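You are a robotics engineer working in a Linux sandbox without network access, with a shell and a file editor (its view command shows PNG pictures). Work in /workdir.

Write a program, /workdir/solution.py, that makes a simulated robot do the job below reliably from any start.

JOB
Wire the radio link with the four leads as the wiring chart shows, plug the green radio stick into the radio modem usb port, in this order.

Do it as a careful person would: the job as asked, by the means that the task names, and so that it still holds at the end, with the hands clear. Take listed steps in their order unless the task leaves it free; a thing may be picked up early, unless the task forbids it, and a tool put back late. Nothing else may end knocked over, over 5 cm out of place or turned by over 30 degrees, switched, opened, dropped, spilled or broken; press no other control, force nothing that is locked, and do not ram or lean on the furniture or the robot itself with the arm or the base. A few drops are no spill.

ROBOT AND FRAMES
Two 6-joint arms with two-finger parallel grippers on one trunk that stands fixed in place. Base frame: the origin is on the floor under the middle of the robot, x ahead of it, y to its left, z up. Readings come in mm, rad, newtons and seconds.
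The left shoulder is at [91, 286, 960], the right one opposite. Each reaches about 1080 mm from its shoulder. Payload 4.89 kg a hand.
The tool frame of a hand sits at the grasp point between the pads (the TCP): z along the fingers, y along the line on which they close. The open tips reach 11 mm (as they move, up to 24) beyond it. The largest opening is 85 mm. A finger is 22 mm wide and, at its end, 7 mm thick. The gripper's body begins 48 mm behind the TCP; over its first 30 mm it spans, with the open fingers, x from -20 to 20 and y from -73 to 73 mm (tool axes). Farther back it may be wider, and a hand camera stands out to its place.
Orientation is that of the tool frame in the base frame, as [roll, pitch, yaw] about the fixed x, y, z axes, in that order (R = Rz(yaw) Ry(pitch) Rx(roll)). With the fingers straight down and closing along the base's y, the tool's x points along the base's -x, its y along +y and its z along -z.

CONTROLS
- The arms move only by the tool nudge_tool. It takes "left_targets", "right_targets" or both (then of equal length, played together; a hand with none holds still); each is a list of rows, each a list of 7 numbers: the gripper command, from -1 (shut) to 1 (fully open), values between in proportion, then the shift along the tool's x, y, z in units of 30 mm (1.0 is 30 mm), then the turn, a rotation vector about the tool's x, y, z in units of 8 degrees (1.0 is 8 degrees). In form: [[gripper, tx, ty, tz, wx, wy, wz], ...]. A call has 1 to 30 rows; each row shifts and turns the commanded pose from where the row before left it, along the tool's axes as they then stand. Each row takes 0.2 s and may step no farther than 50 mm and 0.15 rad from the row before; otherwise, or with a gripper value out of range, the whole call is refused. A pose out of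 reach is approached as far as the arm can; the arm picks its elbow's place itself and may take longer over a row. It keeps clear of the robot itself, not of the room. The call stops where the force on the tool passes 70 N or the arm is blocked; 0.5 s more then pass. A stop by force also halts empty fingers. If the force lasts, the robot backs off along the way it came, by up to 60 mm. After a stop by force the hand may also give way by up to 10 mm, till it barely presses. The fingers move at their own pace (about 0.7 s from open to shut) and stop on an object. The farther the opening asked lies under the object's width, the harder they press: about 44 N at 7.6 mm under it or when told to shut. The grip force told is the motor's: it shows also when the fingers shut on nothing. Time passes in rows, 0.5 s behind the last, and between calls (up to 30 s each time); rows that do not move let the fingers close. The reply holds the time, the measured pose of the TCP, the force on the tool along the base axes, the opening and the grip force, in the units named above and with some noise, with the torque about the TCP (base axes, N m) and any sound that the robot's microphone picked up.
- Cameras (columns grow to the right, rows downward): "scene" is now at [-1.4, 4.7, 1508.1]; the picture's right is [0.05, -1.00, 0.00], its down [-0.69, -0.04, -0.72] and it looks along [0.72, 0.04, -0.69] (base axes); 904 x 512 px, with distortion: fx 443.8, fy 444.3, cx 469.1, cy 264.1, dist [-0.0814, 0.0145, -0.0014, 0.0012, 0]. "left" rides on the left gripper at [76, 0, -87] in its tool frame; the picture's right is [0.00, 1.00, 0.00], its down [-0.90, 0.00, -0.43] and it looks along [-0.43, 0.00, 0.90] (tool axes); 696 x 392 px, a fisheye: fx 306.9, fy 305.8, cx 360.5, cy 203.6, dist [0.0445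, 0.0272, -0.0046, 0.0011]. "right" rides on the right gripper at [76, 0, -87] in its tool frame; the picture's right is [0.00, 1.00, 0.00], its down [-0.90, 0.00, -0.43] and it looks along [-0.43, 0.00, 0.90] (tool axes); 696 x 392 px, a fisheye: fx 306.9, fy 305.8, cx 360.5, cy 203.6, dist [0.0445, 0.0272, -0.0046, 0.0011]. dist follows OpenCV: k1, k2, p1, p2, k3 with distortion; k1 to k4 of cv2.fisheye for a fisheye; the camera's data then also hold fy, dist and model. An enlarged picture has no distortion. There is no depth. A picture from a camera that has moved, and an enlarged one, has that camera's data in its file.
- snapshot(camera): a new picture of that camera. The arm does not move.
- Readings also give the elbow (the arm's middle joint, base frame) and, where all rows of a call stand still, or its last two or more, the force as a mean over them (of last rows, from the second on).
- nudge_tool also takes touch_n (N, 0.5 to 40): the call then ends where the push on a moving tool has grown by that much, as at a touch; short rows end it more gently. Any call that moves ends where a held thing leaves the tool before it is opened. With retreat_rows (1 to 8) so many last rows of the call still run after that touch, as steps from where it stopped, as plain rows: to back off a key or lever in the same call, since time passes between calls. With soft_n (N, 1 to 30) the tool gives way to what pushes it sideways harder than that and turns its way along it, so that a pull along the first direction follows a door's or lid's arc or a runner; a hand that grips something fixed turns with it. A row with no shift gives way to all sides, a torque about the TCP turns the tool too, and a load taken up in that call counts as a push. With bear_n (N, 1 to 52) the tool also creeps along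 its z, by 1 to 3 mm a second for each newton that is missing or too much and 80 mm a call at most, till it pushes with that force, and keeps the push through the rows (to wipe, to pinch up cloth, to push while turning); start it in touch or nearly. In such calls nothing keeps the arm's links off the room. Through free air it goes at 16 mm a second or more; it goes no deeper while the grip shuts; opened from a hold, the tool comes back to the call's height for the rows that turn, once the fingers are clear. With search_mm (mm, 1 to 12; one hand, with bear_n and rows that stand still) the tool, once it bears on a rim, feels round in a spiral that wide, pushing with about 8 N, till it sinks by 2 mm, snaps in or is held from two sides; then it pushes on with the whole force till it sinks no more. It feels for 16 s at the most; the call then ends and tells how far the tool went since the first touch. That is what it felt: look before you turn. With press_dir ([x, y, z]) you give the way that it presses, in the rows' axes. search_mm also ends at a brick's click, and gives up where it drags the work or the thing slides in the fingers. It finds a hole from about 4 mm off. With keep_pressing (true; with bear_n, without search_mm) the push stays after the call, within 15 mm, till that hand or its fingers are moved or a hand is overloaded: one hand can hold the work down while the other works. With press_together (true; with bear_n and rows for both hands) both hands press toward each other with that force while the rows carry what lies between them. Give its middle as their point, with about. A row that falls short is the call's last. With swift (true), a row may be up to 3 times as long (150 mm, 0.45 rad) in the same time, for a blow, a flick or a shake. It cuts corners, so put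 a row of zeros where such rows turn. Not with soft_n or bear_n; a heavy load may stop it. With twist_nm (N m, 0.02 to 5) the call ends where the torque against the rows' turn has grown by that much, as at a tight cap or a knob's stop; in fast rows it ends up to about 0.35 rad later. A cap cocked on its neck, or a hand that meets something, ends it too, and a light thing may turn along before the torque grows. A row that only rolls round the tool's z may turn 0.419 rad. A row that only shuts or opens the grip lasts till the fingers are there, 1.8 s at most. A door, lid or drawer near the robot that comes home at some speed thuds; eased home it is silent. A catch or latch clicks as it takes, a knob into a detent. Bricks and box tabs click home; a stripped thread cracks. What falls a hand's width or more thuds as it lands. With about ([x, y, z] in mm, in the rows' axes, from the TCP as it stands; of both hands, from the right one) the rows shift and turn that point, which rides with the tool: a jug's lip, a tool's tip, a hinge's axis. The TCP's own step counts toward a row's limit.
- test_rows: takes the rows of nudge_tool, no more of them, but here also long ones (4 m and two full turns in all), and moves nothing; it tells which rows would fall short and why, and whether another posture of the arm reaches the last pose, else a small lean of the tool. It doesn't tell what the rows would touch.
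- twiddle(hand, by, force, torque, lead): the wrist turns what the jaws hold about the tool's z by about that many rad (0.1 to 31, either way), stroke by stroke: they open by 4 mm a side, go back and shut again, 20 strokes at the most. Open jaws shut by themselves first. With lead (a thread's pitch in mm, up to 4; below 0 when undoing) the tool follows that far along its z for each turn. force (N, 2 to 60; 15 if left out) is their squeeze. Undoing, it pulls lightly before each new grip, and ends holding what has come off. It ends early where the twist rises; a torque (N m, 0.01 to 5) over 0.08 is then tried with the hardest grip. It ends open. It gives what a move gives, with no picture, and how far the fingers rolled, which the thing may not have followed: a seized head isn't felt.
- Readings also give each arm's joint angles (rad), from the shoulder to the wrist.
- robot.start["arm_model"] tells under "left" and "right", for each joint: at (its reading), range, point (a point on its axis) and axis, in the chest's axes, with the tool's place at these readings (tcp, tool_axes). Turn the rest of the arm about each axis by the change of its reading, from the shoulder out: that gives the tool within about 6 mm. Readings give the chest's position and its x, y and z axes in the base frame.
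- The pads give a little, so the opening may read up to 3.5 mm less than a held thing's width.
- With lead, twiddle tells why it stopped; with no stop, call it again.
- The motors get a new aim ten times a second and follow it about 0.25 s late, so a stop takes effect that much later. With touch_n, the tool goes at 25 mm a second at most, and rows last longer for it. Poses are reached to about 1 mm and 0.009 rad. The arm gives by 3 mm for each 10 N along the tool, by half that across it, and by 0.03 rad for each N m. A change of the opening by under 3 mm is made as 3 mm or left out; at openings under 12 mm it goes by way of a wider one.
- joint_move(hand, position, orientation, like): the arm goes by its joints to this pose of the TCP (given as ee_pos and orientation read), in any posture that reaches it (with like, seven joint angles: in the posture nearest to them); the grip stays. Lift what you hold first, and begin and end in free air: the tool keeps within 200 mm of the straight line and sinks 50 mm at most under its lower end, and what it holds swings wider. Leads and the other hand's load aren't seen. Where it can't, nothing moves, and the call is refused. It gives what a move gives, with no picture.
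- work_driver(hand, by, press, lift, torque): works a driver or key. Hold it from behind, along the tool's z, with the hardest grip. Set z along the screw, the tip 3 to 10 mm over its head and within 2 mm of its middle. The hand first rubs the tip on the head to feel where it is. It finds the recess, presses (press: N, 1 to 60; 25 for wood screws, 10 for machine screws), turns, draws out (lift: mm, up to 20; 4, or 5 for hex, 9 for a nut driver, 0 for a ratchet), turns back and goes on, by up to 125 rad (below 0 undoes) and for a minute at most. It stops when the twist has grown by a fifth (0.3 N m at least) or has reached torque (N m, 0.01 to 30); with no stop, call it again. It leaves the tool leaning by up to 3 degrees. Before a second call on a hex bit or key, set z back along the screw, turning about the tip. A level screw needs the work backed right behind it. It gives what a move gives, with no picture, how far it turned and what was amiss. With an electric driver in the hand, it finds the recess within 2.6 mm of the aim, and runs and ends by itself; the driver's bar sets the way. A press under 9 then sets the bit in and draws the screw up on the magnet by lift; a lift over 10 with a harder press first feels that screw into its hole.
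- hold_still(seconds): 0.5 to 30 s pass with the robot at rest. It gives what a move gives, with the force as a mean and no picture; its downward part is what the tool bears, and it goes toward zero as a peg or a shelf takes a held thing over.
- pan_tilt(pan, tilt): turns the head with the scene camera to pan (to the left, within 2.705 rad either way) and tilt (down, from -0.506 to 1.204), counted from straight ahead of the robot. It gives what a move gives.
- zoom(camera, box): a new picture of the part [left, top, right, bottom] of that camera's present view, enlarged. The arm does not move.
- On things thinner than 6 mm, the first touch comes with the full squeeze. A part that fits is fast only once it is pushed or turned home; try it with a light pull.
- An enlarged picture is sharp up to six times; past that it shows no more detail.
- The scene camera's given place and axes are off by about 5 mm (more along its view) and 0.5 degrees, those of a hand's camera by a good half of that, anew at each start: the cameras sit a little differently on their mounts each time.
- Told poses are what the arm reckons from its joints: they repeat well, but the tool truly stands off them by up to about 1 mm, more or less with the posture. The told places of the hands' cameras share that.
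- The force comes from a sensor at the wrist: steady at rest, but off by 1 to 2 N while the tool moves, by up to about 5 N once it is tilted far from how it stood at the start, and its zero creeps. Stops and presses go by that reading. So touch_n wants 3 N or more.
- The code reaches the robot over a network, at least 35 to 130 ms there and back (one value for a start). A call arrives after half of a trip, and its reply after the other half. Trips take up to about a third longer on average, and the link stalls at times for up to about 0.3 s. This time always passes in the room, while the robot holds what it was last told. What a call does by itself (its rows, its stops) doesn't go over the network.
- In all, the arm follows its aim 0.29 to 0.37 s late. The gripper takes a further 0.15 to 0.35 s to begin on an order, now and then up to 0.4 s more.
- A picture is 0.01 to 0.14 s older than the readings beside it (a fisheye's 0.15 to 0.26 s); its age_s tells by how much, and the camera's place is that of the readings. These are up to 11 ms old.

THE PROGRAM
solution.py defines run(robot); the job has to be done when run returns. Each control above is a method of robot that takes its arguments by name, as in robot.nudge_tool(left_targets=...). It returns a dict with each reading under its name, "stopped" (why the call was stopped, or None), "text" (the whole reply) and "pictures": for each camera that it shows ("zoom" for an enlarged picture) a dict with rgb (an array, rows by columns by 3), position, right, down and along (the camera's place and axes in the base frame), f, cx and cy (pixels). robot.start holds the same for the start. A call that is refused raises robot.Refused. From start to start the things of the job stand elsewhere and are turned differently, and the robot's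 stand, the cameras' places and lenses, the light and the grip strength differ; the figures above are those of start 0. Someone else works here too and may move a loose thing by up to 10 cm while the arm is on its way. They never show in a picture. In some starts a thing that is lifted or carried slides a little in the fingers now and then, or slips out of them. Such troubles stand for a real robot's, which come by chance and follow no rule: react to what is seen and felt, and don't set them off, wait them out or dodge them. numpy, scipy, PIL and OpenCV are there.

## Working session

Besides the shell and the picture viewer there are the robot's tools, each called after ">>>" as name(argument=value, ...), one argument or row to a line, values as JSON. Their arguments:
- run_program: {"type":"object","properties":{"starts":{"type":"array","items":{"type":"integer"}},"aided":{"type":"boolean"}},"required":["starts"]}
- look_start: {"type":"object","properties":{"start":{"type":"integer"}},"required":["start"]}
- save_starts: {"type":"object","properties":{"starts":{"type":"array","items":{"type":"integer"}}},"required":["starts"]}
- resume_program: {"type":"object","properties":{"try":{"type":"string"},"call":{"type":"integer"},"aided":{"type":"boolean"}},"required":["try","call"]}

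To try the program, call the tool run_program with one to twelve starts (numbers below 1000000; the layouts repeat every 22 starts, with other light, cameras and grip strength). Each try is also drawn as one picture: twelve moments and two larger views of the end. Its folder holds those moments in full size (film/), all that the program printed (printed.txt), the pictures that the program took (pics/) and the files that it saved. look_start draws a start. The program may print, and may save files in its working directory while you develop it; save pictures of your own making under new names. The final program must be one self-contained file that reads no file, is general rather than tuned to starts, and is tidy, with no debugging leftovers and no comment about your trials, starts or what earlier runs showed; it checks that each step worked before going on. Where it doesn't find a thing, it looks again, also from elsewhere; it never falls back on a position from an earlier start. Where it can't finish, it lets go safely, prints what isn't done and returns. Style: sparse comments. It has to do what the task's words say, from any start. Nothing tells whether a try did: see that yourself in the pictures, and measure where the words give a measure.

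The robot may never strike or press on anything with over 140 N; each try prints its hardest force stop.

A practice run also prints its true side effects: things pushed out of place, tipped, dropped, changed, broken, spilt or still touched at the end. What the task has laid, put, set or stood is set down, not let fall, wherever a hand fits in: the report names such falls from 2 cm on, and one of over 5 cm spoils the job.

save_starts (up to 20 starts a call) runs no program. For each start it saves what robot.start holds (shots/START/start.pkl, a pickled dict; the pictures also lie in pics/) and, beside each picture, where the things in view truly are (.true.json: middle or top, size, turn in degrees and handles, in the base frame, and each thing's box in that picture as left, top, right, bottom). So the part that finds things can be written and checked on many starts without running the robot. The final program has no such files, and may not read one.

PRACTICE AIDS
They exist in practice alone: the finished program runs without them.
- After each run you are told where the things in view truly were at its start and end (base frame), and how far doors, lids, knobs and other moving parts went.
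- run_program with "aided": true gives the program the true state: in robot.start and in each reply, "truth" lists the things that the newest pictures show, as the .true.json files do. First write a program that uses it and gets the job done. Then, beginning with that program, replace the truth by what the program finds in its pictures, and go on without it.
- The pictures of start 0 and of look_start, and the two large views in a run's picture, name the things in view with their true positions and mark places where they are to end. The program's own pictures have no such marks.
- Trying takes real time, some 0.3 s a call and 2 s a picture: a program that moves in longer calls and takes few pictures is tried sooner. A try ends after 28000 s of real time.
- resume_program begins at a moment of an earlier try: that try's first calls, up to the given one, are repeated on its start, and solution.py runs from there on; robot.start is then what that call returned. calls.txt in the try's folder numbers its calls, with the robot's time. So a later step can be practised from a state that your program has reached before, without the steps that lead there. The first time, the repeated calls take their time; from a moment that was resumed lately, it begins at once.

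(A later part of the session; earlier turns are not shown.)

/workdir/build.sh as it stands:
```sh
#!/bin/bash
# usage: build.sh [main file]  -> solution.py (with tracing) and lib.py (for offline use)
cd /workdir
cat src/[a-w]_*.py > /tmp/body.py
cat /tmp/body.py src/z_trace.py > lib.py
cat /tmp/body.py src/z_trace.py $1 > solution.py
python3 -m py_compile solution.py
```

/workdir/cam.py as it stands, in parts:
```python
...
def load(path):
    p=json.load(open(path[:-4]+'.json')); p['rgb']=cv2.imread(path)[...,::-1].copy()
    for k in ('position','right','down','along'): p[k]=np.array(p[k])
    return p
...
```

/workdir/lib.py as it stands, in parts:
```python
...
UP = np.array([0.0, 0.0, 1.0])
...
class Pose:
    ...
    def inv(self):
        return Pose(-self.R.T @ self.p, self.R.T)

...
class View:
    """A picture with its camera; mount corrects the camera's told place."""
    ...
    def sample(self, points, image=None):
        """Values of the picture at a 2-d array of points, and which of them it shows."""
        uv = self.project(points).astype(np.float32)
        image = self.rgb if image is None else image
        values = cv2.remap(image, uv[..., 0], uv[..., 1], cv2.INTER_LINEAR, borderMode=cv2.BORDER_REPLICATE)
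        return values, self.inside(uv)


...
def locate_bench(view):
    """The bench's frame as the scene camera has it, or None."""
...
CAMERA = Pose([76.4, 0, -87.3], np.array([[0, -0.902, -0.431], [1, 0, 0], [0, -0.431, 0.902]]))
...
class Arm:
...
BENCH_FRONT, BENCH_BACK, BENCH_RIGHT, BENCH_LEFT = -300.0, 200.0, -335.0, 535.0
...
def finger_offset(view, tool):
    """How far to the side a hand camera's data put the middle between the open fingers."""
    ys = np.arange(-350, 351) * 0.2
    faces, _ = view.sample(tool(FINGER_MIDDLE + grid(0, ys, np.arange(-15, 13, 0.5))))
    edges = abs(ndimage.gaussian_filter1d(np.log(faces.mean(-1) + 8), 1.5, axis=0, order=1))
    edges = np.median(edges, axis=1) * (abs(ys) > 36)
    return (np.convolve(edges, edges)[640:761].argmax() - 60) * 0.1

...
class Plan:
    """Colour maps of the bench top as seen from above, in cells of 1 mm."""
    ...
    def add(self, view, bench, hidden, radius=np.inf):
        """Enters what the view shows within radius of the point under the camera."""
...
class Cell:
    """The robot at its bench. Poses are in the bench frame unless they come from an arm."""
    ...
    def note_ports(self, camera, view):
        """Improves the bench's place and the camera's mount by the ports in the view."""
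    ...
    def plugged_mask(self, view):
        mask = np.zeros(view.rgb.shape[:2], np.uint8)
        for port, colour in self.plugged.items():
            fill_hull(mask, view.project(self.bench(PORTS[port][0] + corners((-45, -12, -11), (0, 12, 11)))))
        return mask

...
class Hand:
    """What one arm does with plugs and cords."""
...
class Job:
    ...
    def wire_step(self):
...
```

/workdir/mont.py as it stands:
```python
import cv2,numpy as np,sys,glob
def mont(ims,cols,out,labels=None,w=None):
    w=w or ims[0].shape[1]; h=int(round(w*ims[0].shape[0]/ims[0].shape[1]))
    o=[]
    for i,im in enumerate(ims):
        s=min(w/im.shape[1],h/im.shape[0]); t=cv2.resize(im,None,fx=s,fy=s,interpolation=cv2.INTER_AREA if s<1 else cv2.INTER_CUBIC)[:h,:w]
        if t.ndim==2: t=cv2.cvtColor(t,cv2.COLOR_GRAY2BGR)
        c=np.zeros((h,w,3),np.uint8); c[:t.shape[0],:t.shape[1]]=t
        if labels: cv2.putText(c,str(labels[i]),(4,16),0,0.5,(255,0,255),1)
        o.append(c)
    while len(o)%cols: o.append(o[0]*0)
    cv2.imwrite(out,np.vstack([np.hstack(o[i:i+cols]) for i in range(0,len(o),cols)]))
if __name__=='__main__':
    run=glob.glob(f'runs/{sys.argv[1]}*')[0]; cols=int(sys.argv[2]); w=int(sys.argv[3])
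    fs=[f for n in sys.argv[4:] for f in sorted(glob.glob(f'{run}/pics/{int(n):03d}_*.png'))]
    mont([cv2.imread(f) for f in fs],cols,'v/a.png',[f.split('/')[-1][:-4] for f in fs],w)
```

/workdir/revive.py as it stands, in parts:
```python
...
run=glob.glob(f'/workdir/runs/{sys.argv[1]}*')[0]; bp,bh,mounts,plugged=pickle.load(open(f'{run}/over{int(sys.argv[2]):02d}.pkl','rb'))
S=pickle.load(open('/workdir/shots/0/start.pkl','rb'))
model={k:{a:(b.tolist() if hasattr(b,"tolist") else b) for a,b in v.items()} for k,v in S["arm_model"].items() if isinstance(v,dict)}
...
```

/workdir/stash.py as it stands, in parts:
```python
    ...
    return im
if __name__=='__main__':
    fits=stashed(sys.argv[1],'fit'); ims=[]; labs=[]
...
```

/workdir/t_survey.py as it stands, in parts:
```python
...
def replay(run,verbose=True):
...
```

>>> run_program(
  starts=[66,67,68,69,70,71,72,73,74,75,76,77],
)

```text
start 66: the program ran to its end; ended at 4658 s after 1710 calls; force stops 0; side effects: rl blue lead a on the floor; rl blue lead b on the floor; picture: runs/037_start66/film.png
truly, at the start (base frame, mm): blue network lead middle [738.0, 422.0, 743.0]; blue network plug middle [855.0, 400.0, 747.0], turned -127.0 degrees; blue network plug middle [792.0, 317.0, 747.0], turned -127.0 degrees; red trigger lead middle [682.0, 144.0, 743.0]; red trigger plug middle [783.0, 205.0, 747.0], turned -85.0 degrees; red trigger plug middle [793.0, 101.0, 747.0], turned -85.0 degrees; black power lead middle [613.0, 73.0, 744.0]; black power plug middle [705.0, 147.0, 748.0], turned -76.0 degrees; black power plug middle [726.0, 46.0, 747.0], turned -75.0 degrees; yellow network lead middle [682.0, -231.0, 743.0]; yellow network plug middle [772.0, -155.0, 747.0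], turned -76.0 degrees; yellow network plug middle [798.0, -256.0, 747.0], turned -76.0 degrees; green radio stick middle [998.0, 486.0, 748.0], turned -68.0 degrees
truly, at the end (base frame, mm): blue network lead middle [667.0, -92.0, 20.0]; blue network plug middle [653.0, -225.0, 9.0], turned -179.0 degrees; blue network plug middle [562.0, -80.0, 7.0], turned 125.0 degrees; red trigger lead middle [681.0, -168.0, 744.0]; red trigger plug middle [785.0, -112.0, 747.0], turned -89.0 degrees; red trigger plug middle [790.0, -215.0, 747.0], turned -86.0 degrees; black power lead middle [682.0, 308.0, 743.0]; black power plug middle [785.0, 362.0, 747.0], turned -91.0 degrees; black power plug middle [786.0, 249.0, 747.0], turned -93.0 degrees; yellow network lead middle [686.0, -33.0, 743.0]; yellow network plug middle [794.0, 9.0, 747.0], turned -93.0 degrees; yellow network plug middle [793.0, -75.0, 747.0], turned -86.0 degrees; green radio stick middle [998.0, 486.0, 748.0], turned -68.0 degrees; radio modem usb port middle [901.0, 227.0, 780.0], turned -90.0 degrees
truly, parts that move: top tool drawer unit drawer slides from 0 (shut) to 405 (open) mm: 0 at the start, 0 to 0 on the way, 0 at the end
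Setback: the blue cord is not where it was seen
Setback: the blue cord is not where it was seen
Setback: a blue plug is nowhere to be seen
Setback: a blue plug is nowhere to be seen
Setback: a blue plug is nowhere to be seen
Setback: a blue plug is nowhere to be seen
Setback: a blue plug is nowhere to be seen
Setback: a blue plug is nowhere to be seen
Setback: a blue plug is nowhere to be seen
Setback: a blue plug is nowhere to be seen
Setback: a blue plug is nowhere to be seen
Setback: a blue plug is nowhere to be seen
Not done: black plug into 24V
Not done: black plug into DC
Not done: yellow plug into LAN
Not done: yellow plug into 2
Not done: blue plug into 3
Not done: blue plug into NET
Not done: red plug into TRIG
Not done: red plug into IN
Not done: green plug into USB

start 67: the program ran to its end; ended at 923 s after 455 calls; force stops 0; side effects: none; picture: runs/037_start67/film.png
truly, at the start (base frame, mm): blue network lead middle [815.0, 469.0, 743.0]; blue network plug middle [922.0, 419.0, 747.0], turned -141.0 degrees; blue network plug middle [842.0, 354.0, 747.0], turned -141.0 degrees; red trigger lead middle [579.0, 304.0, 745.0]; red trigger plug middle [694.0, 276.0, 747.0], turned -130.0 degrees; red trigger plug middle [628.0, 196.0, 748.0], turned -130.0 degrees; black power lead middle [611.0, 262.0, 743.0]; black power plug middle [702.0, 187.0, 747.0], turned -156.0 degrees; black power plug middle [606.0, 146.0, 747.0], turned -154.0 degrees; yellow network lead middle [362.0, 102.0, 743.0]; yellow network plug middle [477.0, 73.0, 747.0], turned -130.0 degrees; yellow network plug middle [410.0, -6.0, 747.0], turned -130.0 degrees; green radio stick middle [1040.0, 305.0, 748.0], turned -133.0 degrees
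truly, at the end (base frame, mm): blue network lead middle [540.0, 149.0, 761.0]; blue network plug middle [652.0, 114.0, 780.0], turned -135.0 degrees; blue network plug middle [574.0, 36.0, 780.0], turned -135.0 degrees; red trigger lead middle [444.0, 53.0, 761.0]; red trigger plug middle [544.0, 5.0, 780.0], turned -135.0 degrees; red trigger plug middle [491.0, -47.0, 780.0], turned -135.0 degrees; black power lead middle [764.0, 373.0, 761.0]; black power plug middle [860.0, 325.0, 780.0], turned -135.0 degrees; black power plug middle [811.0, 275.0, 780.0], turned -135.0 degrees; yellow network lead middle [644.0, 253.0, 760.0]; yellow network plug middle [754.0, 216.0, 780.0], turned -135.0 degrees; yellow network plug middle [681.0, 143.0, 780.0], turned -135.0 degrees; green radio stick middle [772.0, 257.0, 780.0], turned -135.0 degrees; radio modem usb port middle [798.0, 231.0, 780.0], turned -135.0 degrees
truly, parts that move: top tool drawer unit drawer slides from 0 (shut) to 405 (open) mm: 0 at the start, 0 to 0 on the way, 0 at the end
Setback: the green plug was caught or lost on its way

start 68: the program ran to its end; ended at 834 s after 404 calls; force stops 0; side effects: none; picture: runs/037_start68/film.png
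truly, at the start (base frame, mm): blue network lead middle [718.0, 351.0, 743.0]; blue network plug middle [833.0, 380.0, 747.0], turned -102.0 degrees; blue network plug middle [812.0, 278.0, 747.0], turned -102.0 degrees; red trigger lead middle [678.0, 203.0, 743.0]; red trigger plug middle [794.0, 226.0, 747.0], turned -105.0 degrees; red trigger plug middle [767.0, 125.0, 747.0], turned -105.0 degrees; black power lead middle [711.0, 0.0, 743.0]; black power plug middle [822.0, 35.0, 747.0], turned -99.0 degrees; black power plug middle [807.0, -67.0, 747.0], turned -99.0 degrees; yellow network lead middle [597.0, -128.0, 742.0]; yellow network plug middle [714.0, -108.0, 747.0], turned -106.0 degrees; yellow network plug middle [685.0, -208.0, 747.0], turned -106.0 degrees; green radio stick middle [907.0, 463.0, 748.0], turned -107.0 degrees; yellow cleaning cloth middle [819.0, 708.0, 851.0], its own corners [[948.0, 849.0, 851.0], [688.0, 839.0, 851.0], [695.0, 576.0, 851.0], [954.0, 586.0, 852.0]], 100% lying open
truly, at the end (base frame, mm): blue network lead middle [777.0, -14.0, 763.0]; blue network plug middle [881.0, 41.0, 780.0], turned -90.0 degrees; blue network plug middle [880.0, -68.0, 780.0], turned -90.0 degrees; red trigger lead middle [776.0, -149.0, 761.0]; red trigger plug middle [881.0, -112.0, 780.0], turned -90.0 degrees; red trigger plug middle [881.0, -186.0, 780.0], turned -90.0 degrees; black power lead middle [777.0, 304.0, 760.0]; black power plug middle [879.0, 338.0, 780.0], turned -90.0 degrees; black power plug middle [879.0, 268.0, 780.0], turned -90.0 degrees; yellow network lead middle [777.0, 134.0, 761.0]; yellow network plug middle [881.0, 186.0, 780.0], turned -90.0 degrees; yellow network plug middle [881.0, 81.0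, 780.0], turned -90.0 degrees; green radio stick middle [865.0, 227.0, 780.0], turned -90.0 degrees; radio modem usb port middle [901.0, 227.0, 780.0], turned -90.0 degrees
truly, parts that move: top tool drawer unit drawer slides from 0 (shut) to 405 (open) mm: 0 at the start, 0 to 0 on the way, 0 at the end

start 69: the program ran to its end; ended at 748 s after 377 calls; force stops 0; side effects: none; picture: runs/037_start69/film.png
truly, at the start (base frame, mm): blue network lead middle [670.0, 280.0, 743.0]; blue network plug middle [788.0, 263.0, 747.0], turned -124.0 degrees; blue network plug middle [729.0, 177.0, 747.0], turned -124.0 degrees; red trigger lead middle [713.0, 135.0, 748.0]; red trigger plug middle [814.0, 190.0, 747.0], turned -85.0 degrees; red trigger plug middle [822.0, 86.0, 747.0], turned -85.0 degrees; black power lead middle [719.0, 46.0, 743.0]; black power plug middle [834.0, 25.0, 747.0], turned -126.0 degrees; black power plug middle [772.0, -58.0, 747.0], turned -126.0 degrees; yellow network lead middle [611.0, -197.0, 743.0]; yellow network plug middle [694.0, -113.0, 747.0], turned -71.0 degrees; yellow network plug middle [729.0, -211.0, 747.0], turned -71.0 degrees; green radio stick middle [876.0, 489.0, 748.0], turned -75.0 degrees; yellow cleaning cloth middle [819.0, 708.0, 851.0], its own corners [[948.0, 849.0, 851.0], [688.0, 839.0, 851.0], [694.0, 576.0, 851.0], [954.0, 586.0, 852.0]], 100% lying open
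truly, at the end (base frame, mm): blue network lead middle [777.0, -13.0, 761.0]; blue network plug middle [881.0, 42.0, 780.0], turned -90.0 degrees; blue network plug middle [880.0, -68.0, 780.0], turned -90.0 degrees; red trigger lead middle [778.0, -143.0, 764.0]; red trigger plug middle [881.0, -112.0, 780.0], turned -90.0 degrees; red trigger plug middle [881.0, -186.0, 780.0], turned -90.0 degrees; black power lead middle [776.0, 304.0, 761.0]; black power plug middle [879.0, 338.0, 780.0], turned -90.0 degrees; black power plug middle [879.0, 268.0, 780.0], turned -90.0 degrees; yellow network lead middle [776.0, 134.0, 763.0]; yellow network plug middle [880.0, 186.0, 780.0], turned -90.0 degrees; yellow network plug middle [880.0, 82.0, 780.0], turned -90.0 degrees; green radio stick middle [864.0, 227.0, 780.0], turned -90.0 degrees; radio modem usb port middle [901.0, 227.0, 780.0], turned -90.0 degrees
truly, parts that move: top tool drawer unit drawer slides from 0 (shut) to 405 (open) mm: 0 at the start, 0 to 0 on the way, 0 at the end

start 70: the program ran to its end; ended at 740 s after 379 calls; force stops 0; side effects: none; picture: runs/037_start70/film.png
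truly, at the start (base frame, mm): blue network lead middle [686.0, 190.0, 745.0]; blue network plug middle [770.0, 271.0, 747.0], turned -69.0 degrees; blue network plug middle [805.0, 175.0, 747.0], turned -75.0 degrees; red trigger lead middle [701.0, 178.0, 743.0]; red trigger plug middle [812.0, 229.0, 747.0], turned -91.0 degrees; red trigger plug middle [802.0, 121.0, 747.0], turned -88.0 degrees; black power lead middle [695.0, -64.0, 743.0]; black power plug middle [772.0, 24.0, 747.0], turned -68.0 degrees; black power plug middle [812.0, -72.0, 747.0], turned -68.0 degrees; yellow network lead middle [614.0, -74.0, 743.0]; yellow network plug middle [726.0, -33.0, 748.0], turned -95.0 degrees; yellow network plug middle [714.0, -136.0, 747.0], turned -96.0 degrees; green radio stick middle [918.0, 484.0, 748.0], turned -71.0 degrees
truly, at the end (base frame, mm): blue network lead middle [777.0, -16.0, 760.0]; blue network plug middle [880.0, 41.0, 780.0], turned -90.0 degrees; blue network plug middle [880.0, -68.0, 780.0], turned -90.0 degrees; red trigger lead middle [776.0, -149.0, 761.0]; red trigger plug middle [881.0, -112.0, 780.0], turned -90.0 degrees; red trigger plug middle [881.0, -186.0, 780.0], turned -90.0 degrees; black power lead middle [777.0, 303.0, 760.0]; black power plug middle [879.0, 338.0, 780.0], turned -90.0 degrees; black power plug middle [879.0, 268.0, 780.0], turned -90.0 degrees; yellow network lead middle [777.0, 134.0, 761.0]; yellow network plug middle [881.0, 186.0, 780.0], turned -90.0 degrees; yellow network plug middle [881.0, 81.0, 780.0], turned -90.0 degrees; green radio stick middle [865.0, 227.0, 780.0], turned -90.0 degrees; radio modem usb port middle [901.0, 227.0, 780.0], turned -90.0 degrees
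truly, parts that move: top tool drawer unit drawer slides from 0 (shut) to 405 (open) mm: 0 at the start, 0 to 0 on the way, 0 at the end

start 71: the program ran to its end; ended at 889 s after 427 calls; force stops 0; side effects: none; picture: runs/037_start71/film.png
truly, at the start (base frame, mm): blue network lead middle [698.0, 372.0, 745.0]; blue network plug middle [794.0, 447.0, 747.0], turned -77.0 degrees; blue network plug middle [810.0, 347.0, 748.0], turned -76.0 degrees; red trigger lead middle [663.0, 266.0, 745.0]; red trigger plug middle [773.0, 275.0, 747.0], turned -115.0 degrees; red trigger plug middle [750.0, 179.0, 747.0], turned -111.0 degrees; black power lead middle [748.0, 66.0, 743.0]; black power plug middle [864.0, 80.0, 747.0], turned -109.0 degrees; black power plug middle [830.0, -18.0, 747.0], turned -109.0 degrees; yellow network lead middle [699.0, -199.0, 743.0]; yellow network plug middle [779.0, -112.0, 747.0], turned -69.0 degrees; yellow network plug middle [817.0, -208.0, 747.0], turned -68.0 degrees; green radio stick middle [1000.0, 526.0, 748.0], turned -73.0 degrees
truly, at the end (base frame, mm): blue network lead middle [777.0, 37.0, 761.0]; blue network plug middle [881.0, 92.0, 780.0], turned -90.0 degrees; blue network plug middle [881.0, -18.0, 780.0], turned -90.0 degrees; red trigger lead middle [776.0, -99.0, 767.0]; red trigger plug middle [881.0, -136.0, 780.0], turned 90.0 degrees; red trigger plug middle [881.0, -62.0, 780.0], turned 90.0 degrees; black power lead middle [776.0, 354.0, 761.0]; black power plug middle [879.0, 388.0, 780.0], turned -90.0 degrees; black power plug middle [879.0, 318.0, 780.0], turned -90.0 degrees; yellow network lead middle [777.0, 184.0, 761.0]; yellow network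 plug middle [881.0, 236.0, 780.0], turned -90.0 degrees; yellow network plug middle [881.0, 131.0, 780.0], turned -90.0 degrees; green radio stick middle [865.0, 277.0, 780.0], turned -90.0 degrees; radio modem usb port middle [901.0, 277.0, 780.0], turned -90.0 degrees
truly, parts that move: top tool drawer unit drawer slides from 0 (shut) to 405 (open) mm: 0 at the start, 0 to 0 on the way, 0 at the end

start 72: the program ran to its end; ended at 778 s after 397 calls; force stops 0; side effects: none; picture: runs/037_start72/film.png
truly, at the start (base frame, mm): blue network lead middle [600.0, 242.0, 742.0]; blue network plug middle [703.0, 300.0, 747.0], turned -87.0 degrees; blue network plug middle [710.0, 196.0, 748.0], turned -87.0 degrees; red trigger lead middle [691.0, 168.0, 743.0]; red trigger plug middle [772.0, 255.0, 747.0], turned -69.0 degrees; red trigger plug middle [809.0, 158.0, 747.0], turned -69.0 degrees; black power lead middle [686.0, 37.0, 743.0]; black power plug middle [800.0, 62.0, 747.0], turned -104.0 degrees; black power plug middle [775.0, -39.0, 747.0], turned -104.0 degrees; yellow network lead middle [658.0, -221.0, 743.0]; yellow network plug middle [754.0, -151.0, 747.0], turned -79.0 degrees; yellow network plug middle [773.0, -253.0, 747.0], turned -79.0 degrees; green radio stick middle [877.0, 490.0, 748.0], turned -81.0 degrees
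truly, at the end (base frame, mm): blue network lead middle [777.0, -14.0, 763.0]; blue network plug middle [880.0, 41.0, 780.0], turned -90.0 degrees; blue network plug middle [880.0, -68.0, 780.0], turned -90.0 degrees; red trigger lead middle [776.0, -149.0, 761.0]; red trigger plug middle [881.0, -112.0, 780.0], turned -90.0 degrees; red trigger plug middle [881.0, -186.0, 780.0], turned -90.0 degrees; black power lead middle [776.0, 303.0, 761.0]; black power plug middle [879.0, 338.0, 780.0], turned -90.0 degrees; black power plug middle [879.0, 268.0, 780.0], turned -90.0 degrees; yellow network lead middle [777.0, 133.0, 761.0]; yellow network plug middle [881.0, 186.0, 780.0], turned -90.0 degrees; yellow network plug middle [881.0, 81.0, 780.0], turned -90.0 degrees; green radio stick middle [865.0, 226.0, 780.0], turned -90.0 degrees; radio modem usb port middle [901.0, 227.0, 780.0], turned -90.0 degrees
truly, parts that move: top tool drawer unit drawer slides from 0 (shut) to 405 (open) mm: 0 at the start, 0 to 0 on the way, 0 at the end

start 73: the program ran to its end; ended at 945 s after 438 calls; force stops 0; side effects: none; picture: runs/037_start73/film.png
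truly, at the start (base frame, mm): blue network lead middle [719.0, 354.0, 743.0]; blue network plug middle [815.0, 423.0, 747.0], turned -81.0 degrees; blue network plug middle [832.0, 320.0, 747.0], turned -81.0 degrees; red trigger lead middle [716.0, 227.0, 743.0]; red trigger plug middle [831.0, 259.0, 747.0], turned -100.0 degrees; red trigger plug middle [812.0, 156.0, 747.0], turned -100.0 degrees; black power lead middle [701.0, 38.0, 743.0]; black power plug middle [818.0, 47.0, 747.0], turned -112.0 degrees; black power plug middle [779.0, -50.0, 747.0], turned -112.0 degrees; yellow network lead middle [690.0, -214.0, 743.0]; yellow network plug middle [765.0, -122.0, 747.0], turned -65.0 degrees; yellow network plug middle [809.0, -217.0, 747.0], turned -65.0 degrees; green radio stick middle [876.0, 482.0, 748.0], turned -96.0 degrees; yellow cleaning cloth middle [819.0, 708.0, 851.0], its own corners [[948.0, 849.0, 851.0], [688.0, 839.0, 851.0], [695.0, 576.0, 851.0], [954.0, 586.0, 852.0]], 100% lying open
truly, at the end (base frame, mm): blue network lead middle [776.0, -13.0, 762.0]; blue network plug middle [880.0, 41.0, 780.0], turned -90.0 degrees; blue network plug middle [880.0, -68.0, 780.0], turned -90.0 degrees; red trigger lead middle [776.0, -149.0, 760.0]; red trigger plug middle [881.0, -112.0, 780.0], turned -90.0 degrees; red trigger plug middle [881.0, -186.0, 780.0], turned -90.0 degrees; black power lead middle [776.0, 303.0, 761.0]; black power plug middle [879.0, 338.0, 780.0], turned -90.0 degrees; black power plug middle [879.0, 268.0, 780.0], turned -90.0 degrees; yellow network lead middle [777.0, 135.0, 762.0]; yellow network plug middle [881.0, 186.0, 780.0], turned -90.0 degrees; yellow network plug middle [881.0, 81.0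, 780.0], turned -90.0 degrees; green radio stick middle [864.0, 227.0, 781.0], turned -90.0 degrees; radio modem usb port middle [901.0, 227.0, 780.0], turned -90.0 degrees
truly, parts that move: top tool drawer unit drawer slides from 0 (shut) to 405 (open) mm: 0 at the start, 0 to 0 on the way, 0 at the end
Setback: the green plug is not where it was seen

start 74: the program ran to its end; ended at 881 s after 419 calls; force stops 0; side effects: none; picture: runs/037_start74/film.png
truly, at the start (base frame, mm): blue network lead middle [696.0, 268.0, 743.0]; blue network plug middle [816.0, 272.0, 747.0], turned -113.0 degrees; blue network plug middle [767.0, 172.0, 747.0], turned -116.0 degrees; red trigger lead middle [709.0, 165.0, 745.0]; red trigger plug middle [816.0, 217.0, 747.0], turned -90.0 degrees; red trigger plug middle [816.0, 113.0, 747.0], turned -90.0 degrees; black power lead middle [727.0, -50.0, 743.0]; black power plug middle [793.0, 46.0, 747.0], turned -60.0 degrees; black power plug middle [844.0, -44.0, 747.0], turned -60.0 degrees; yellow network lead middle [673.0, -122.0, 745.0]; yellow network plug middle [791.0, -114.0, 747.0], turned -113.0 degrees; yellow network plug middle [751.0, -211.0, 747.0], turned -112.0 degrees; green radio stick middle [859.0, 481.0, 748.0], turned -117.0 degrees
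truly, at the end (base frame, mm): blue network lead middle [777.0, -13.0, 761.0]; blue network plug middle [881.0, 41.0, 780.0], turned -90.0 degrees; blue network plug middle [880.0, -68.0, 780.0], turned -90.0 degrees; red trigger lead middle [776.0, -149.0, 761.0]; red trigger plug middle [881.0, -112.0, 780.0], turned -90.0 degrees; red trigger plug middle [881.0, -186.0, 780.0], turned -90.0 degrees; black power lead middle [776.0, 303.0, 761.0]; black power plug middle [879.0, 338.0, 780.0], turned -90.0 degrees; black power plug middle [879.0, 268.0, 780.0], turned -90.0 degrees; yellow network lead middle [776.0, 133.0, 761.0]; yellow network plug middle [881.0, 186.0, 780.0], turned -90.0 degrees; yellow network plug middle [880.0, 81.0, 780.0], turned -90.0 degrees; green radio stick middle [865.0, 226.0, 780.0], turned -90.0 degrees; radio modem usb port middle [901.0, 227.0, 780.0], turned -90.0 degrees
truly, parts that move: top tool drawer unit drawer slides from 0 (shut) to 405 (open) mm: 0 at the start, 0 to 0 on the way, 0 at the end
Setback: the fingers did not close cleanly on the green plug

start 75: the program ran to its end; ended at 909 s after 439 calls; force stops 0; side effects: none; picture: runs/037_start75/film.png
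truly, at the start (base frame, mm): blue network lead middle [720.0, 434.0, 743.0]; blue network plug middle [838.0, 446.0, 747.0], turned -110.0 degrees; blue network plug middle [802.0, 348.0, 747.0], turned -110.0 degrees; red trigger lead middle [637.0, 309.0, 743.0]; red trigger plug middle [754.0, 291.0, 747.0], turned -125.0 degrees; red trigger plug middle [695.0, 205.0, 747.0], turned -124.0 degrees; black power lead middle [531.0, 316.0, 745.0]; black power plug middle [640.0, 266.0, 748.0], turned -139.0 degrees; black power plug middle [552.0, 201.0, 747.0], turned -143.0 degrees; yellow network lead middle [384.0, 86.0, 743.0]; yellow network plug middle [489.0, 32.0, 747.0], turned -143.0 degrees; yellow network plug middle [406.0, -30.0, 747.0], turned -143.0 degrees
truly, at the end (base frame, mm): blue network lead middle [540.0, 149.0, 761.0]; blue network plug middle [652.0, 114.0, 780.0], turned -135.0 degrees; blue network plug middle [574.0, 36.0, 780.0], turned -135.0 degrees; red trigger lead middle [443.0, 53.0, 762.0]; red trigger plug middle [544.0, 5.0, 780.0], turned -135.0 degrees; red trigger plug middle [491.0, -47.0, 780.0], turned -135.0 degrees; black power lead middle [758.0, 369.0, 764.0]; black power plug middle [860.0, 325.0, 780.0], turned -135.0 degrees; black power plug middle [811.0, 275.0, 780.0], turned -135.0 degrees; yellow network lead middle [644.0, 253.0, 762.0]; yellow network plug middle [754.0, 216.0, 780.0], turned -135.0 degrees; yellow network plug middle [680.0, 142.0, 780.0], turned -135.0 degrees; green radio stick middle [772.0, 256.0, 781.0], turned -135.0 degrees; radio modem usb port middle [798.0, 231.0, 780.0], turned -135.0 degrees
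truly, parts that move: top tool drawer unit drawer slides from 0 (shut) to 405 (open) mm: 0 at the start, 0 to 0 on the way, 0 at the end; second tool drawer unit drawer slides from 0 (shut) to 405 (open) mm: 0 at the start, 0 to 0 on the way, 0 at the end
Setback: something is in the fingers' way at the blue plug

start 76: the program ran to its end; ended at 960 s after 488 calls; force stops 0; side effects: none; picture: runs/037_start76/film.png
truly, at the start (base frame, mm): blue network lead middle [611.0, 255.0, 743.0]; blue network plug middle [728.0, 266.0, 747.0], turned -111.0 degrees; blue network plug middle [692.0, 169.0, 747.0], turned -111.0 degrees; red trigger lead middle [706.0, 140.0, 743.0]; red trigger plug middle [815.0, 187.0, 747.0], turned -93.0 degrees; red trigger plug middle [810.0, 83.0, 747.0], turned -93.0 degrees; black power lead middle [679.0, 13.0, 743.0]; black power plug middle [795.0, 29.0, 747.0], turned -108.0 degrees; black power plug middle [762.0, -70.0, 747.0], turned -108.0 degrees; yellow network lead middle [737.0, -252.0, 743.0]; yellow network plug middle [817.0, -165.0, 747.0], turned -69.0 degrees; yellow network plug middle [855.0, -262.0, 747.0], turned -69.0 degrees; green radio stick middle [1027.0, 412.0, 748.0], turned -107.0 degrees; yellow cleaning cloth middle [819.0, 708.0, 851.0], its own corners [[948.0, 849.0, 851.0], [688.0, 839.0, 851.0], [694.0, 576.0, 851.0], [954.0, 586.0, 852.0]], 100% lying open
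truly, at the end (base frame, mm): blue network lead middle [777.0, -13.0, 761.0]; blue network plug middle [880.0, 42.0, 780.0], turned -90.0 degrees; blue network plug middle [880.0, -68.0, 780.0], turned -90.0 degrees; red trigger lead middle [776.0, -149.0, 760.0]; red trigger plug middle [881.0, -112.0, 780.0], turned -90.0 degrees; red trigger plug middle [881.0, -186.0, 780.0], turned -90.0 degrees; black power lead middle [776.0, 304.0, 761.0]; black power plug middle [879.0, 338.0, 780.0], turned -90.0 degrees; black power plug middle [879.0, 268.0, 780.0], turned -90.0 degrees; yellow network lead middle [776.0, 134.0, 763.0]; yellow network plug middle [880.0, 186.0, 780.0], turned -90.0 degrees; yellow network plug middle [880.0, 82.0, 780.0], turned -90.0 degrees; green radio stick middle [864.0, 227.0, 780.0], turned -90.0 degrees; radio modem usb port middle [901.0, 227.0, 780.0], turned -90.0 degrees
truly, parts that move: top tool drawer unit drawer slides from 0 (shut) to 405 (open) mm: 0 at the start, 0 to 0 on the way, 0 at the end; second tool drawer unit drawer slides from 0 (shut) to 405 (open) mm: 0 at the start, 0 to 0 on the way, 0 at the end
Setback: the green plug was caught or lost on its way

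start 77: the program ran to its end; ended at 837 s after 412 calls; force stops 0; side effects: none; picture: runs/037_start77/film.png
truly, at the start (base frame, mm): blue network lead middle [678.0, 388.0, 743.0]; blue network plug middle [796.0, 401.0, 747.0], turned -110.0 degrees; blue network plug middle [760.0, 303.0, 747.0], turned -110.0 degrees; red trigger lead middle [739.0, 264.0, 743.0]; red trigger plug middle [844.0, 317.0, 747.0], turned -90.0 degrees; red trigger plug middle [846.0, 213.0, 747.0], turned -89.0 degrees; black power lead middle [721.0, -46.0, 743.0]; black power plug middle [816.0, 20.0, 747.0], turned -81.0 degrees; black power plug middle [832.0, -83.0, 747.0], turned -81.0 degrees; yellow network lead middle [638.0, -152.0, 743.0]; yellow network plug middle [756.0, -137.0, 747.0], turned -108.0 degrees; yellow network plug middle [723.0, -235.0, 747.0], turned -108.0 degrees; green radio stick middle [933.0, 465.0, 748.0], turned -97.0 degrees
truly, at the end (base frame, mm): blue network lead middle [777.0, -14.0, 762.0]; blue network plug middle [881.0, 41.0, 780.0], turned -90.0 degrees; blue network plug middle [881.0, -68.0, 780.0], turned -90.0 degrees; red trigger lead middle [776.0, -149.0, 760.0]; red trigger plug middle [881.0, -112.0, 780.0], turned -90.0 degrees; red trigger plug middle [881.0, -186.0, 780.0], turned -90.0 degrees; black power lead middle [776.0, 304.0, 761.0]; black power plug middle [879.0, 338.0, 780.0], turned -90.0 degrees; black power plug middle [879.0, 268.0, 780.0], turned -90.0 degrees; yellow network lead middle [777.0, 134.0, 761.0]; yellow network plug middle [881.0, 186.0, 780.0], turned -90.0 degrees; yellow network plug middle [881.0, 81.0, 780.0], turned -90.0 degrees; green radio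 stick middle [865.0, 226.0, 780.0], turned -90.0 degrees; radio modem usb port middle [901.0, 227.0, 780.0], turned -90.0 degrees
truly, parts that move: top tool drawer unit drawer slides from 0 (shut) to 405 (open) mm: 0 at the start, 0 to 0 on the way, 0 at the end
```

```bash
cd /workdir; ls runs/037_start66/pics/*.png | sed 's/.*\///; s/.png//' | head -70 | tr '\n' ' '; echo; sed -n 30,200p runs/037_start66/calls.txt | awk '{printf "%s:%s:%s ", $1,$2,substr($4,1,4)}'; echo; cat runs/037_start66/pics/036_zoom.json | head -c 700
```

```text
000_left 000_right 000_scene 004_scene 005_zoom 006_zoom 007_zoom 010_left 012_left 015_left 017_left 020_left 024_right 026_right 029_right 031_right 034_right 036_zoom 037_zoom 038_zoom 043_zoom 056_zoom 057_zoom 058_zoom 062_zoom 075_zoom 076_zoom 077_zoom 081_zoom 093_zoom 094_zoom 095_zoom 099_zoom 1008_zoom 1009_zoom 1010_zoom 1013_zoom 1023_zoom 1024_zoom 1025_zoom 1028_zoom 1038_zoom 1039_zoom 1040_zoom 1044_zoom 1054_zoom 1055_zoom 1056_zoom 1059_zoom 1069_zoom 1070_zoom 1071_zoom 1074_zoom 1084_zoom 1085_zoom 1086_zoom 1089_zoom 1100_zoom 1101_zoom 1102_zoom 1105_zoom 1115_zoom 1116_zoom 1117_zoom 111_zoom 1120_zoom 112_zoom 1130_zoom 1131_zoom 1132_zoom 
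30:51.6:zoom 31:51.6:zoom 32:65.8:test 33:71.2:nudg 34:71.3:zoom 35:72.4:nudg 36:74.1:nudg 37:75.6:nudg 38:89.2:nudg 39:91.5:nudg 40:98.1:nudg 41:99.6:nudg 42:101.0:nudg 43:105.5:nudg 44:105.6:zoom 45:105.6:zoom 46:105.7:zoom 47:111.0:test 48:115.6:nudg 49:115.7:zoom 50:116.8:nudg 51:118.4:nudg 52:119.9:nudg 53:133.9:nudg 54:137.1:nudg 55:143.4:nudg 56:145.0:nudg 57:146.4:nudg 58:151.3:nudg 59:151.4:zoom 60:151.4:zoom 61:151.5:zoom 62:156.7:test 63:161.5:nudg 64:161.6:zoom 65:162.7:nudg 66:164.3:nudg 67:165.8:nudg 68:179.2:nudg 69:180.3:nudg 70:186.3:nudg 71:187.6:nudg 72:189.1:nudg 73:193.9:nudg 74:194.0:zoom 75:194.1:zoom 76:194.1:zoom 77:199.6:test 78:204.6:nudg 79:204.7:zoom 80:205.8:nudg 81:207.4:nudg 82:208.7:nudg 83:222.2:nudg 84:223.3:nudg 85:229.3:nudg 86:230.8:nudg 87:232.2:nudg 88:237.2:nudg 89:237.2:zoom 90:237.2:zoom 91:237.3:zoom 92:242.5:test 93:248.4:nudg 94:248.5:zoom 95:249.6:nudg 96:251.3:nudg 97:252.7:nudg 98:266.4:nudg 99:268.5:nudg 100:274.8:nudg 101:276.2:nudg 102:277.7:nudg 103:282.1:nudg 104:282.2:zoom 105:282.2:zoom 106:282.3:zoom 107:288.0:test 108:293.4:nudg 109:293.5:zoom 110:294.6:nudg 111:296.4:nudg 112:297.9:nudg 113:311.9:nudg 114:314.7:nudg 115:321.4:nudg 116:322.9:nudg 117:324.3:nudg 118:328.8:nudg 119:328.8:zoom 120:328.9:zoom 121:329.0:zoom 122:333.9:test 123:338.1:nudg 124:338.2:zoom 125:339.3:nudg 126:341.0:nudg 127:342.4:nudg 128:356.1:nudg 129:359.8:nudg 130:366.5:nudg 131:367.9:nudg 132:369.4:nudg 133:373.9:nudg 134:373.9:zoom 135:374.0:zoom 136:374.1:zoom 137:380.1:test 138:384.4:nudg 139:384.4:zoom 140:385.6:nudg 141:387.3:nudg 142:388.6:nudg 143:402.3:nudg 144:403.1:nudg 145:409.8:nudg 146:411.2:nudg 147:412.7:nudg 148:417.2:nudg 149:417.2:zoom 150:417.3:zoom 151:417.3:zoom 152:423.4:test 153:427.6:nudg 154:427.7:zoom 155:428.8:nudg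 156:430.5:nudg 157:431.9:nudg 158:445.6:nudg 159:446.5:nudg 160:453.1:nudg 161:454.6:nudg 162:456.1:nudg 163:460.6:nudg 164:460.6:zoom 165:460.7:zoom 166:460.7:zoom 167:466.9:test 168:471.2:nudg 169:471.3:zoom 170:472.4:nudg 171:474.1:nudg 172:476.0:nudg 173:489.7:nudg 174:490.6:nudg 175:497.2:nudg 176:498.5:nudg 177:500.0:nudg 178:504.5:nudg 179:504.5:zoom 180:504.6:zoom 181:504.6:zoom 182:510.6:test 183:514.9:nudg 184:514.9:zoom 185:516.0:nudg 186:517.8:nudg 187:519.1:nudg 188:532.8:nudg 189:533.9:nudg 190:540.5:nudg 191:542.0:nudg 192:543.4:nudg 193:547.9:nudg 194:548.0:zoom 195:548.0:zoom 196:548.1:zoom 197:553.9:test 198:558.3:nudg 199:558.4:zoom 200:559.5:nudg 
{"position": [-2.2, 10.6, 1507.6], "right": [0.1252, -0.9921, 0.0], "down": [-0.6923, -0.0874, -0.7163], "along": [0.7107, 0.0897, -0.6978], "f": 1411.8, "cx": 27.6, "cy": 141.7, "age_s": 0.098}
```

View /workdir/runs/037_start66/film.png

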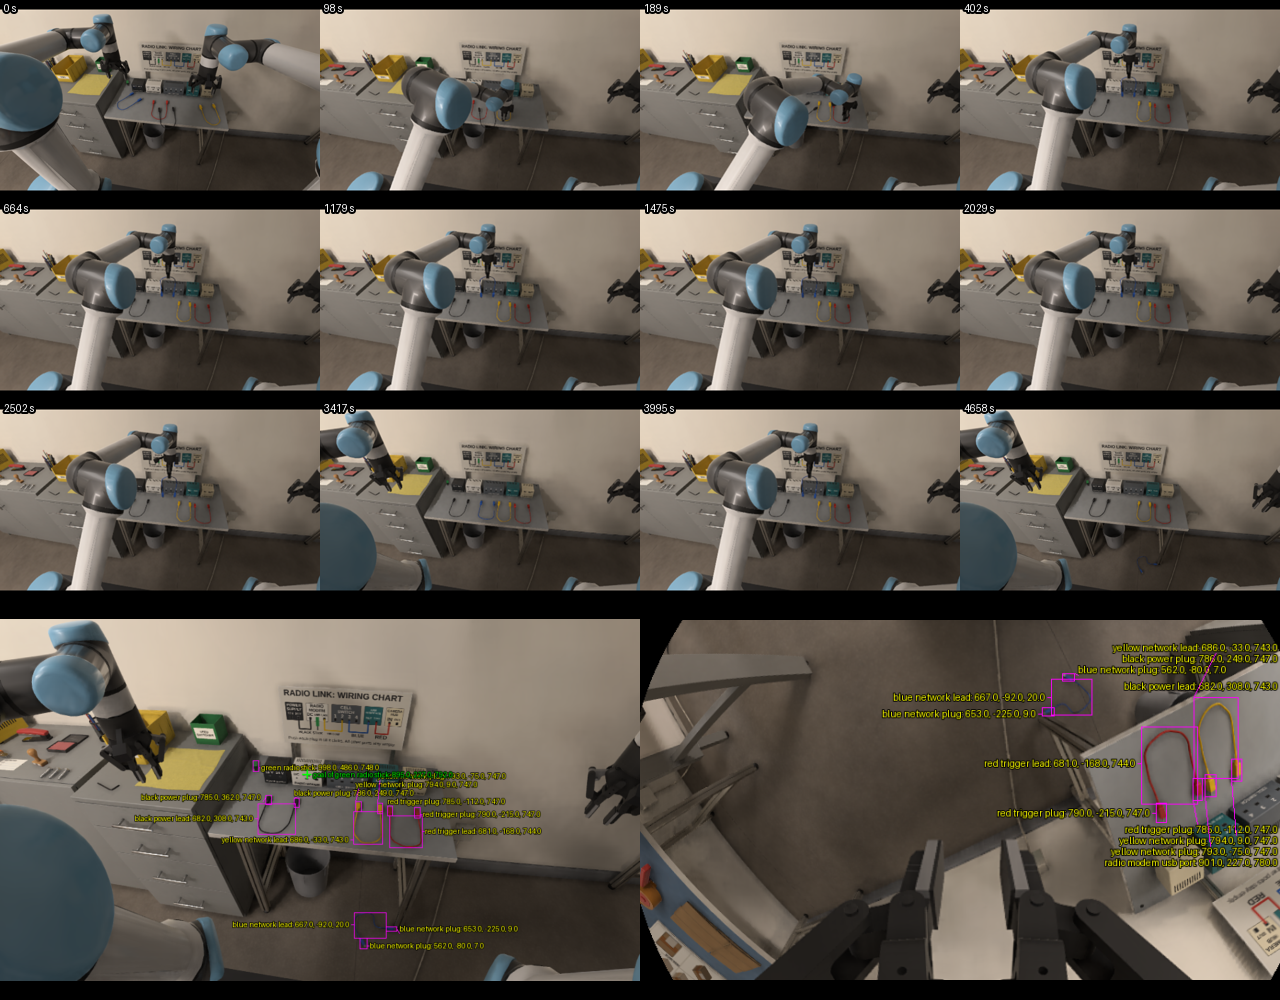

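```bash
cd /workdir; cat t_plan.py | head -50; cat cam.py | head -30; cat runs/037_start66/pics/010_left.json | head -c 600
```

```text
import os,sys,time,pickle; os.environ['OFFLINE']='0'
import lib; from lib import *
from mont import mont
B=pickle.load(open('benches.pkl','rb'))
class Fake:
    def __init__(s,k): s.start=pickle.load(open(f'shots/{k}/start.pkl','rb'))
log=[]
lib.trace=lambda *a: log.append(" ".join(map(lib._fmt,a)))
Hand.transfer=lambda *a: None; Hand.plug_in=lambda *a: None; Hand.shove=lambda s,c,p,g,st: p.shifted(p.R@st*0.5); Hand.inspect=lambda *a: True; Hand.hover_over=lambda s,c,p,g: p
Cell.look_down=lambda *a: None; Arm.can_follow=lambda *a: True; Hand.close_on=lambda *a: None
for k in map(int,sys.argv[1:]) if sys.argv[1:] else range(22):
    r=Fake(k); job=Job(r); c=job.cell; c.bench=Pose.level(B[k][0],B[k][1])
    v=View(r.start['pictures']['scene']); v.pose=Pose(B[k][2],B[k][3])
    plan=Plan((-380,-375),(200,560)); plan.add(v,c.bench,np.zeros(v.rgb.shape[:2],np.uint8))
    c.overview=lambda: plan
    log.clear(); t=time.time()
    try: job.wire_step()
    except Trouble as e: log.append('TROUBLE '+str(e))
    try: pass
    except Trouble as e: log.append('TROUBLE '+str(e))
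    print(k,round(time.time()-t,1),*[l.replace("'","") for l in log if not l.startswith(('found','touch','covers'))])
import numpy as np, cv2, json, glob
def load(path):
    p=json.load(open(path[:-4]+'.json')); p['rgb']=cv2.imread(path)[...,::-1].copy()
    for k in ('position','right','down','along'): p[k]=np.array(p[k])
    return p
def pic(run,n):
    return load(glob.glob(f'runs/{run}*/pics/{n:03d}_*.png')[0])
def axes(p):
    u,_,v=np.linalg.svd(np.array([p['right'],p['down'],p['along']],float)); return u@v
def project(p,P):
    q=(np.asarray(P,float)-p['position'])@axes(p).T
    x,y,z=q[...,0],q[...,1],q[...,2]; m=p.get('model')
    if m=='fisheye':
        r=np.hypot(x,y)+1e-9; t=np.arctan2(r,z); k=p['dist']; t2=t*t
        s=t*(1+t2*(k[0]+t2*(k[1]+t2*(k[2]+t2*k[3]))))/r; a,b=x*s,y*s
    else:
        z=np.maximum(z,1e-6); a,b=x/z,y/z
        if m:
            k1,k2,p1,p2,k3=p['dist']; r2=a*a+b*b; s=1+r2*(k1+r2*(k2+r2*k3))
            a,b=a*s+2*p1*a*b+p2*(r2+2*a*a),b*s+p1*(r2+2*b*b)+2*p2*a*b
    return np.stack([p['f']*a+p['cx'],p.get('fy',p['f'])*b+p['cy']],-1)
def ray(p,uv):
    uv=np.array(uv,float).reshape(-1,1,2); K=np.array([[p['f'],0,p['cx']],[0,p.get('fy',p['f']),p['cy']],[0,0,1]]); m=p.get('model')
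    if m=='fisheye': n=cv2.fisheye.undistortPoints(uv,K,np.array(p['dist']))
    else: n=cv2.undistortPoints(uv,K,np.array(p['dist'],float) if m else None)
    n=n.reshape(-1,2); d=np.c_[n,np.ones(len(n))]@axes(p)
    return np.squeeze(d/np.linalg.norm(d,axis=1,keepdims=True))
def hit(p,uv,axis,val):
    d=ray(p,uv); return p['position']+d*((val-p['position'][axis])/d[...,axis])[...,None]
def ortho(p,o,u,v,w,h):
{"position": [683.4, 59.7, 845.1], "right": [-0.0002, 1.0, 0.0011], "down": [0.3322, -0.001, 0.9432], "along": [0.9432, 0.0006, -0.3322], "f": 306.9, "cx": 360.5, "cy": 203.6, "fy": 305.8, "dist": [0.0445, 0.0272, -0.0046, 0.0011], "model": "fisheye", "age_s": 0.228}
```

```bash
cd /workdir; ./build.sh >/dev/null; cp old/final_037.py solution.py; cat > replay.py <<'E'
# replay.py RUN [N] : replays survey + the first N sorting decisions of a (tidy) run from its pictures
import os,sys,glob,pickle; os.environ['OFFLINE']='0'
import lib; from lib import *
from cam import load
def setup(name):
    run=glob.glob(f'runs/{name}*')[0]
    files=sorted(glob.glob(run+'/pics/*.png'),key=lambda f:int(os.path.basename(f).split('_')[0]))
    class Fake: pass
    r=Fake(); r.start=pickle.load(open('shots/0/start.pkl','rb'))
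    r.start['pictures']={c:load(f'{run}/pics/000_{c}.png') for c in ('scene','left','right')}
    job=Job(r); c=job.cell
    c.offsets={s:finger_offset(View(c.pictures[s]),View(c.pictures[s]).told*CAMERA.inv()) for s in ('left','right')}
    c.bench=locate_bench(View(c.pictures['scene']))
    rest=[f for f in files if not os.path.basename(f).startswith('000_')]
    last=max(i for i,f in enumerate(rest[:20]) if f.endswith('right.png'))
    for f in rest[:last+1]:
        cam=f.split('_')[-1][:-4].replace('zoom','scene'); c.note_ports(cam,View(load(f),c.mounts[cam]))
    scenes=[f for f in rest[last+1:] if f.endswith('zoom.png') and load(f)['position'][2]>1400]
    def plan(k):
        p=Plan((BENCH_FRONT-100,BENCH_RIGHT-40),(BENCH_BACK,BENCH_LEFT+25))
        for v in sorted([View(load(f),c.mounts['scene']) for f in scenes[3*k:3*k+3]],key=lambda v:v.focal[0]): p.add(v,c.bench,c.plugged_mask(v))
        return p
    return job,plan,scenes
def picture(job,plan):
    im=np.zeros(plan.source.shape+(3,),np.uint8)
    for view in plan.views:
        v,ok=view.sample(job.cell.bench(plan.points+UP*4)); im[ok]=v[ok]
    return np.ascontiguousarray(im[::-1,::-1,::-1][170:])
if __name__=='__main__':
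    log=[]; lib.trace=lambda *a: log.append(" ".join(map(lib._fmt,a)))
    Hand.transfer=lambda *a: None; Cell.look_down=lambda *a: None; Arm.can_follow=lambda *a: True
    Job.plug_in=lambda *a: log.append('PLUG IN')
    job,plan,scenes=setup(sys.argv[1]); ims=[]
    for k in range(int(sys.argv[2])):
        p=plan(k); job.cell.overview=lambda: p; log.clear(); ims.append(picture(job,p))
        try: job.wire_step()
        except Trouble as e: log.append('TROUBLE '+str(e))
        print(k,os.path.basename(scenes[3*k])[:4],*[l.replace("'","").replace('.0','') for l in log if l.startswith(('covers','moves','transfer','PLUG','TROU'))],sep=' | ')
    from mont import mont; mont(ims[:12],3,'v/a.png',list(range(12)),520)
E
python3 replay.py 037_start66 14
```

```text
0 | 036_ | covers [(red, black)] ready [] {black: [30, 155], yellow: [-285, -146], blue: [297, 481], red: [91, 215]} | moves [(yellow, -30), (red, -180), (blue, 450), (black, 290), (yellow, 150), (blue, 0)] {black: 4, yellow: 4, blue: 2, red: 4} | transfer yellow -30 left [-275.6 -243.9 2.4] 1750 0
1 | 056_ | covers [(red, black)] ready [] {black: [30, 483], yellow: [-84, 18], blue: [297, 481], red: [91, 215]} | moves [(red, -160), (black, 230), (blue, 450), (black, 310), (yellow, 150), (blue, 0)] {black: 1, yellow: 4, blue: 2, red: 4} | transfer red -160 left [-273.5 147.1 2.4] 1800 0
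2 | 075_ | covers [] ready [] {black: [11, 189], yellow: [-84, 16], blue: [297, 481], red: [-213, -90]} | moves [(red, -160), (blue, 450), (black, 310), (yellow, 150), (blue, 0)] {black: 4, yellow: 4, blue: 2, red: 4} | transfer red -160 left [-271.4 -170 2.4] 1700 0
3 | 093_ | covers [] ready [] {black: [11, 189], yellow: [-84, 17], blue: [297, 481], red: [-216, -97]} | moves [(red, -170), (blue, 450), (black, 310), (yellow, 150), (blue, 0)] {black: 4, yellow: 4, blue: 2, red: 4} | transfer red -170 left [-271.7 -157.2 2.4] 1750 0
4 | 111_ | covers [] ready [red] {black: [11, 189], yellow: [-84, 16], blue: [297, 481], red: [-225, -104]} | moves [(blue, 450), (black, 310), (yellow, 150), (blue, 0)] {black: 4, yellow: 4, blue: 2, red: 4} | transfer blue 450 left [-205.8 457.2 2.4] 1700 0
5 | 129_ | covers [] ready [red] {black: [11, 189], yellow: [-84, 17], blue: [397, 512], red: [-223, -104]} | moves [(black, 310), (yellow, 150), (blue, 0)] {black: 4, yellow: 4, blue: 2, red: 4} | transfer black 310 left [-266.7 174.5 2.4] 1750 0
6 | 146_ | covers [] ready [red] {black: [241, 483], yellow: [-84, 16], blue: [397, 512], red: [-223, -105]} | moves [(blue, 80)] {black: 0, yellow: 4, blue: 2, red: 4} | transfer blue 80 left [-269.3 450.8 2.4] 1750 0
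7 | 163_ | covers [] ready [red] {black: [241, 484], yellow: [-84, 16], blue: [27, 146], red: [-225, -104]} | moves [(blue, 80)] {black: 0, yellow: 4, blue: 4, red: 4} | transfer blue 80 left [-270.5 79 2.4] 1750 0
8 | 180_ | covers [] ready [red] {black: [241, 484], yellow: [-84, 17], blue: [27, 145], red: [-223, -104]} | moves [(blue, 90)] {black: 0, yellow: 4, blue: 4, red: 4} | transfer blue 90 left [-270.4 78.9 2.4] 1750 0
9 | 197_ | covers [] ready [red] {black: [241, 483], yellow: [-84, 17], blue: [36, 151], red: [-225, -104]} | moves [(blue, 90)] {black: 0, yellow: 4, blue: 4, red: 4} | transfer blue 90 left [-271.3 89.2 2.4] 1750 0
10 | 213_ | covers [] ready [red] {black: [241, 483], yellow: [-84, 16], blue: [37, 151], red: [-225, -104]} | moves [(blue, 80)] {black: 0, yellow: 4, blue: 4, red: 4} | transfer blue 80 left [-271 89.9 2.4] 1750 0
11 | 230_ | covers [] ready [red] {black: [241, 483], yellow: [-84, 16], blue: [29, 141], red: [-225, -104]} | moves [(blue, 80)] {black: 0, yellow: 4, blue: 4, red: 4} | transfer blue 80 left [-271.2 82.3 2.4] 1750 0
12 | 246_ | covers [] ready [red] {black: [241, 483], yellow: [-84, 16], blue: [27, 144], red: [-225, -104]} | moves [(blue, 90)] {black: 0, yellow: 4, blue: 4, red: 4} | transfer blue 90 left [-271.2 79.5 2.4] 1750 0
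13 | 262_ | covers [] ready [red] {black: [241, 483], yellow: [-84, 16], blue: [35, 152], red: [-225, -104]} | moves [(blue, 90)] {black: 0, yellow: 4, blue: 4, red: 4} | transfer blue 90 left [-271.1 90 2.4] 1750 0
```

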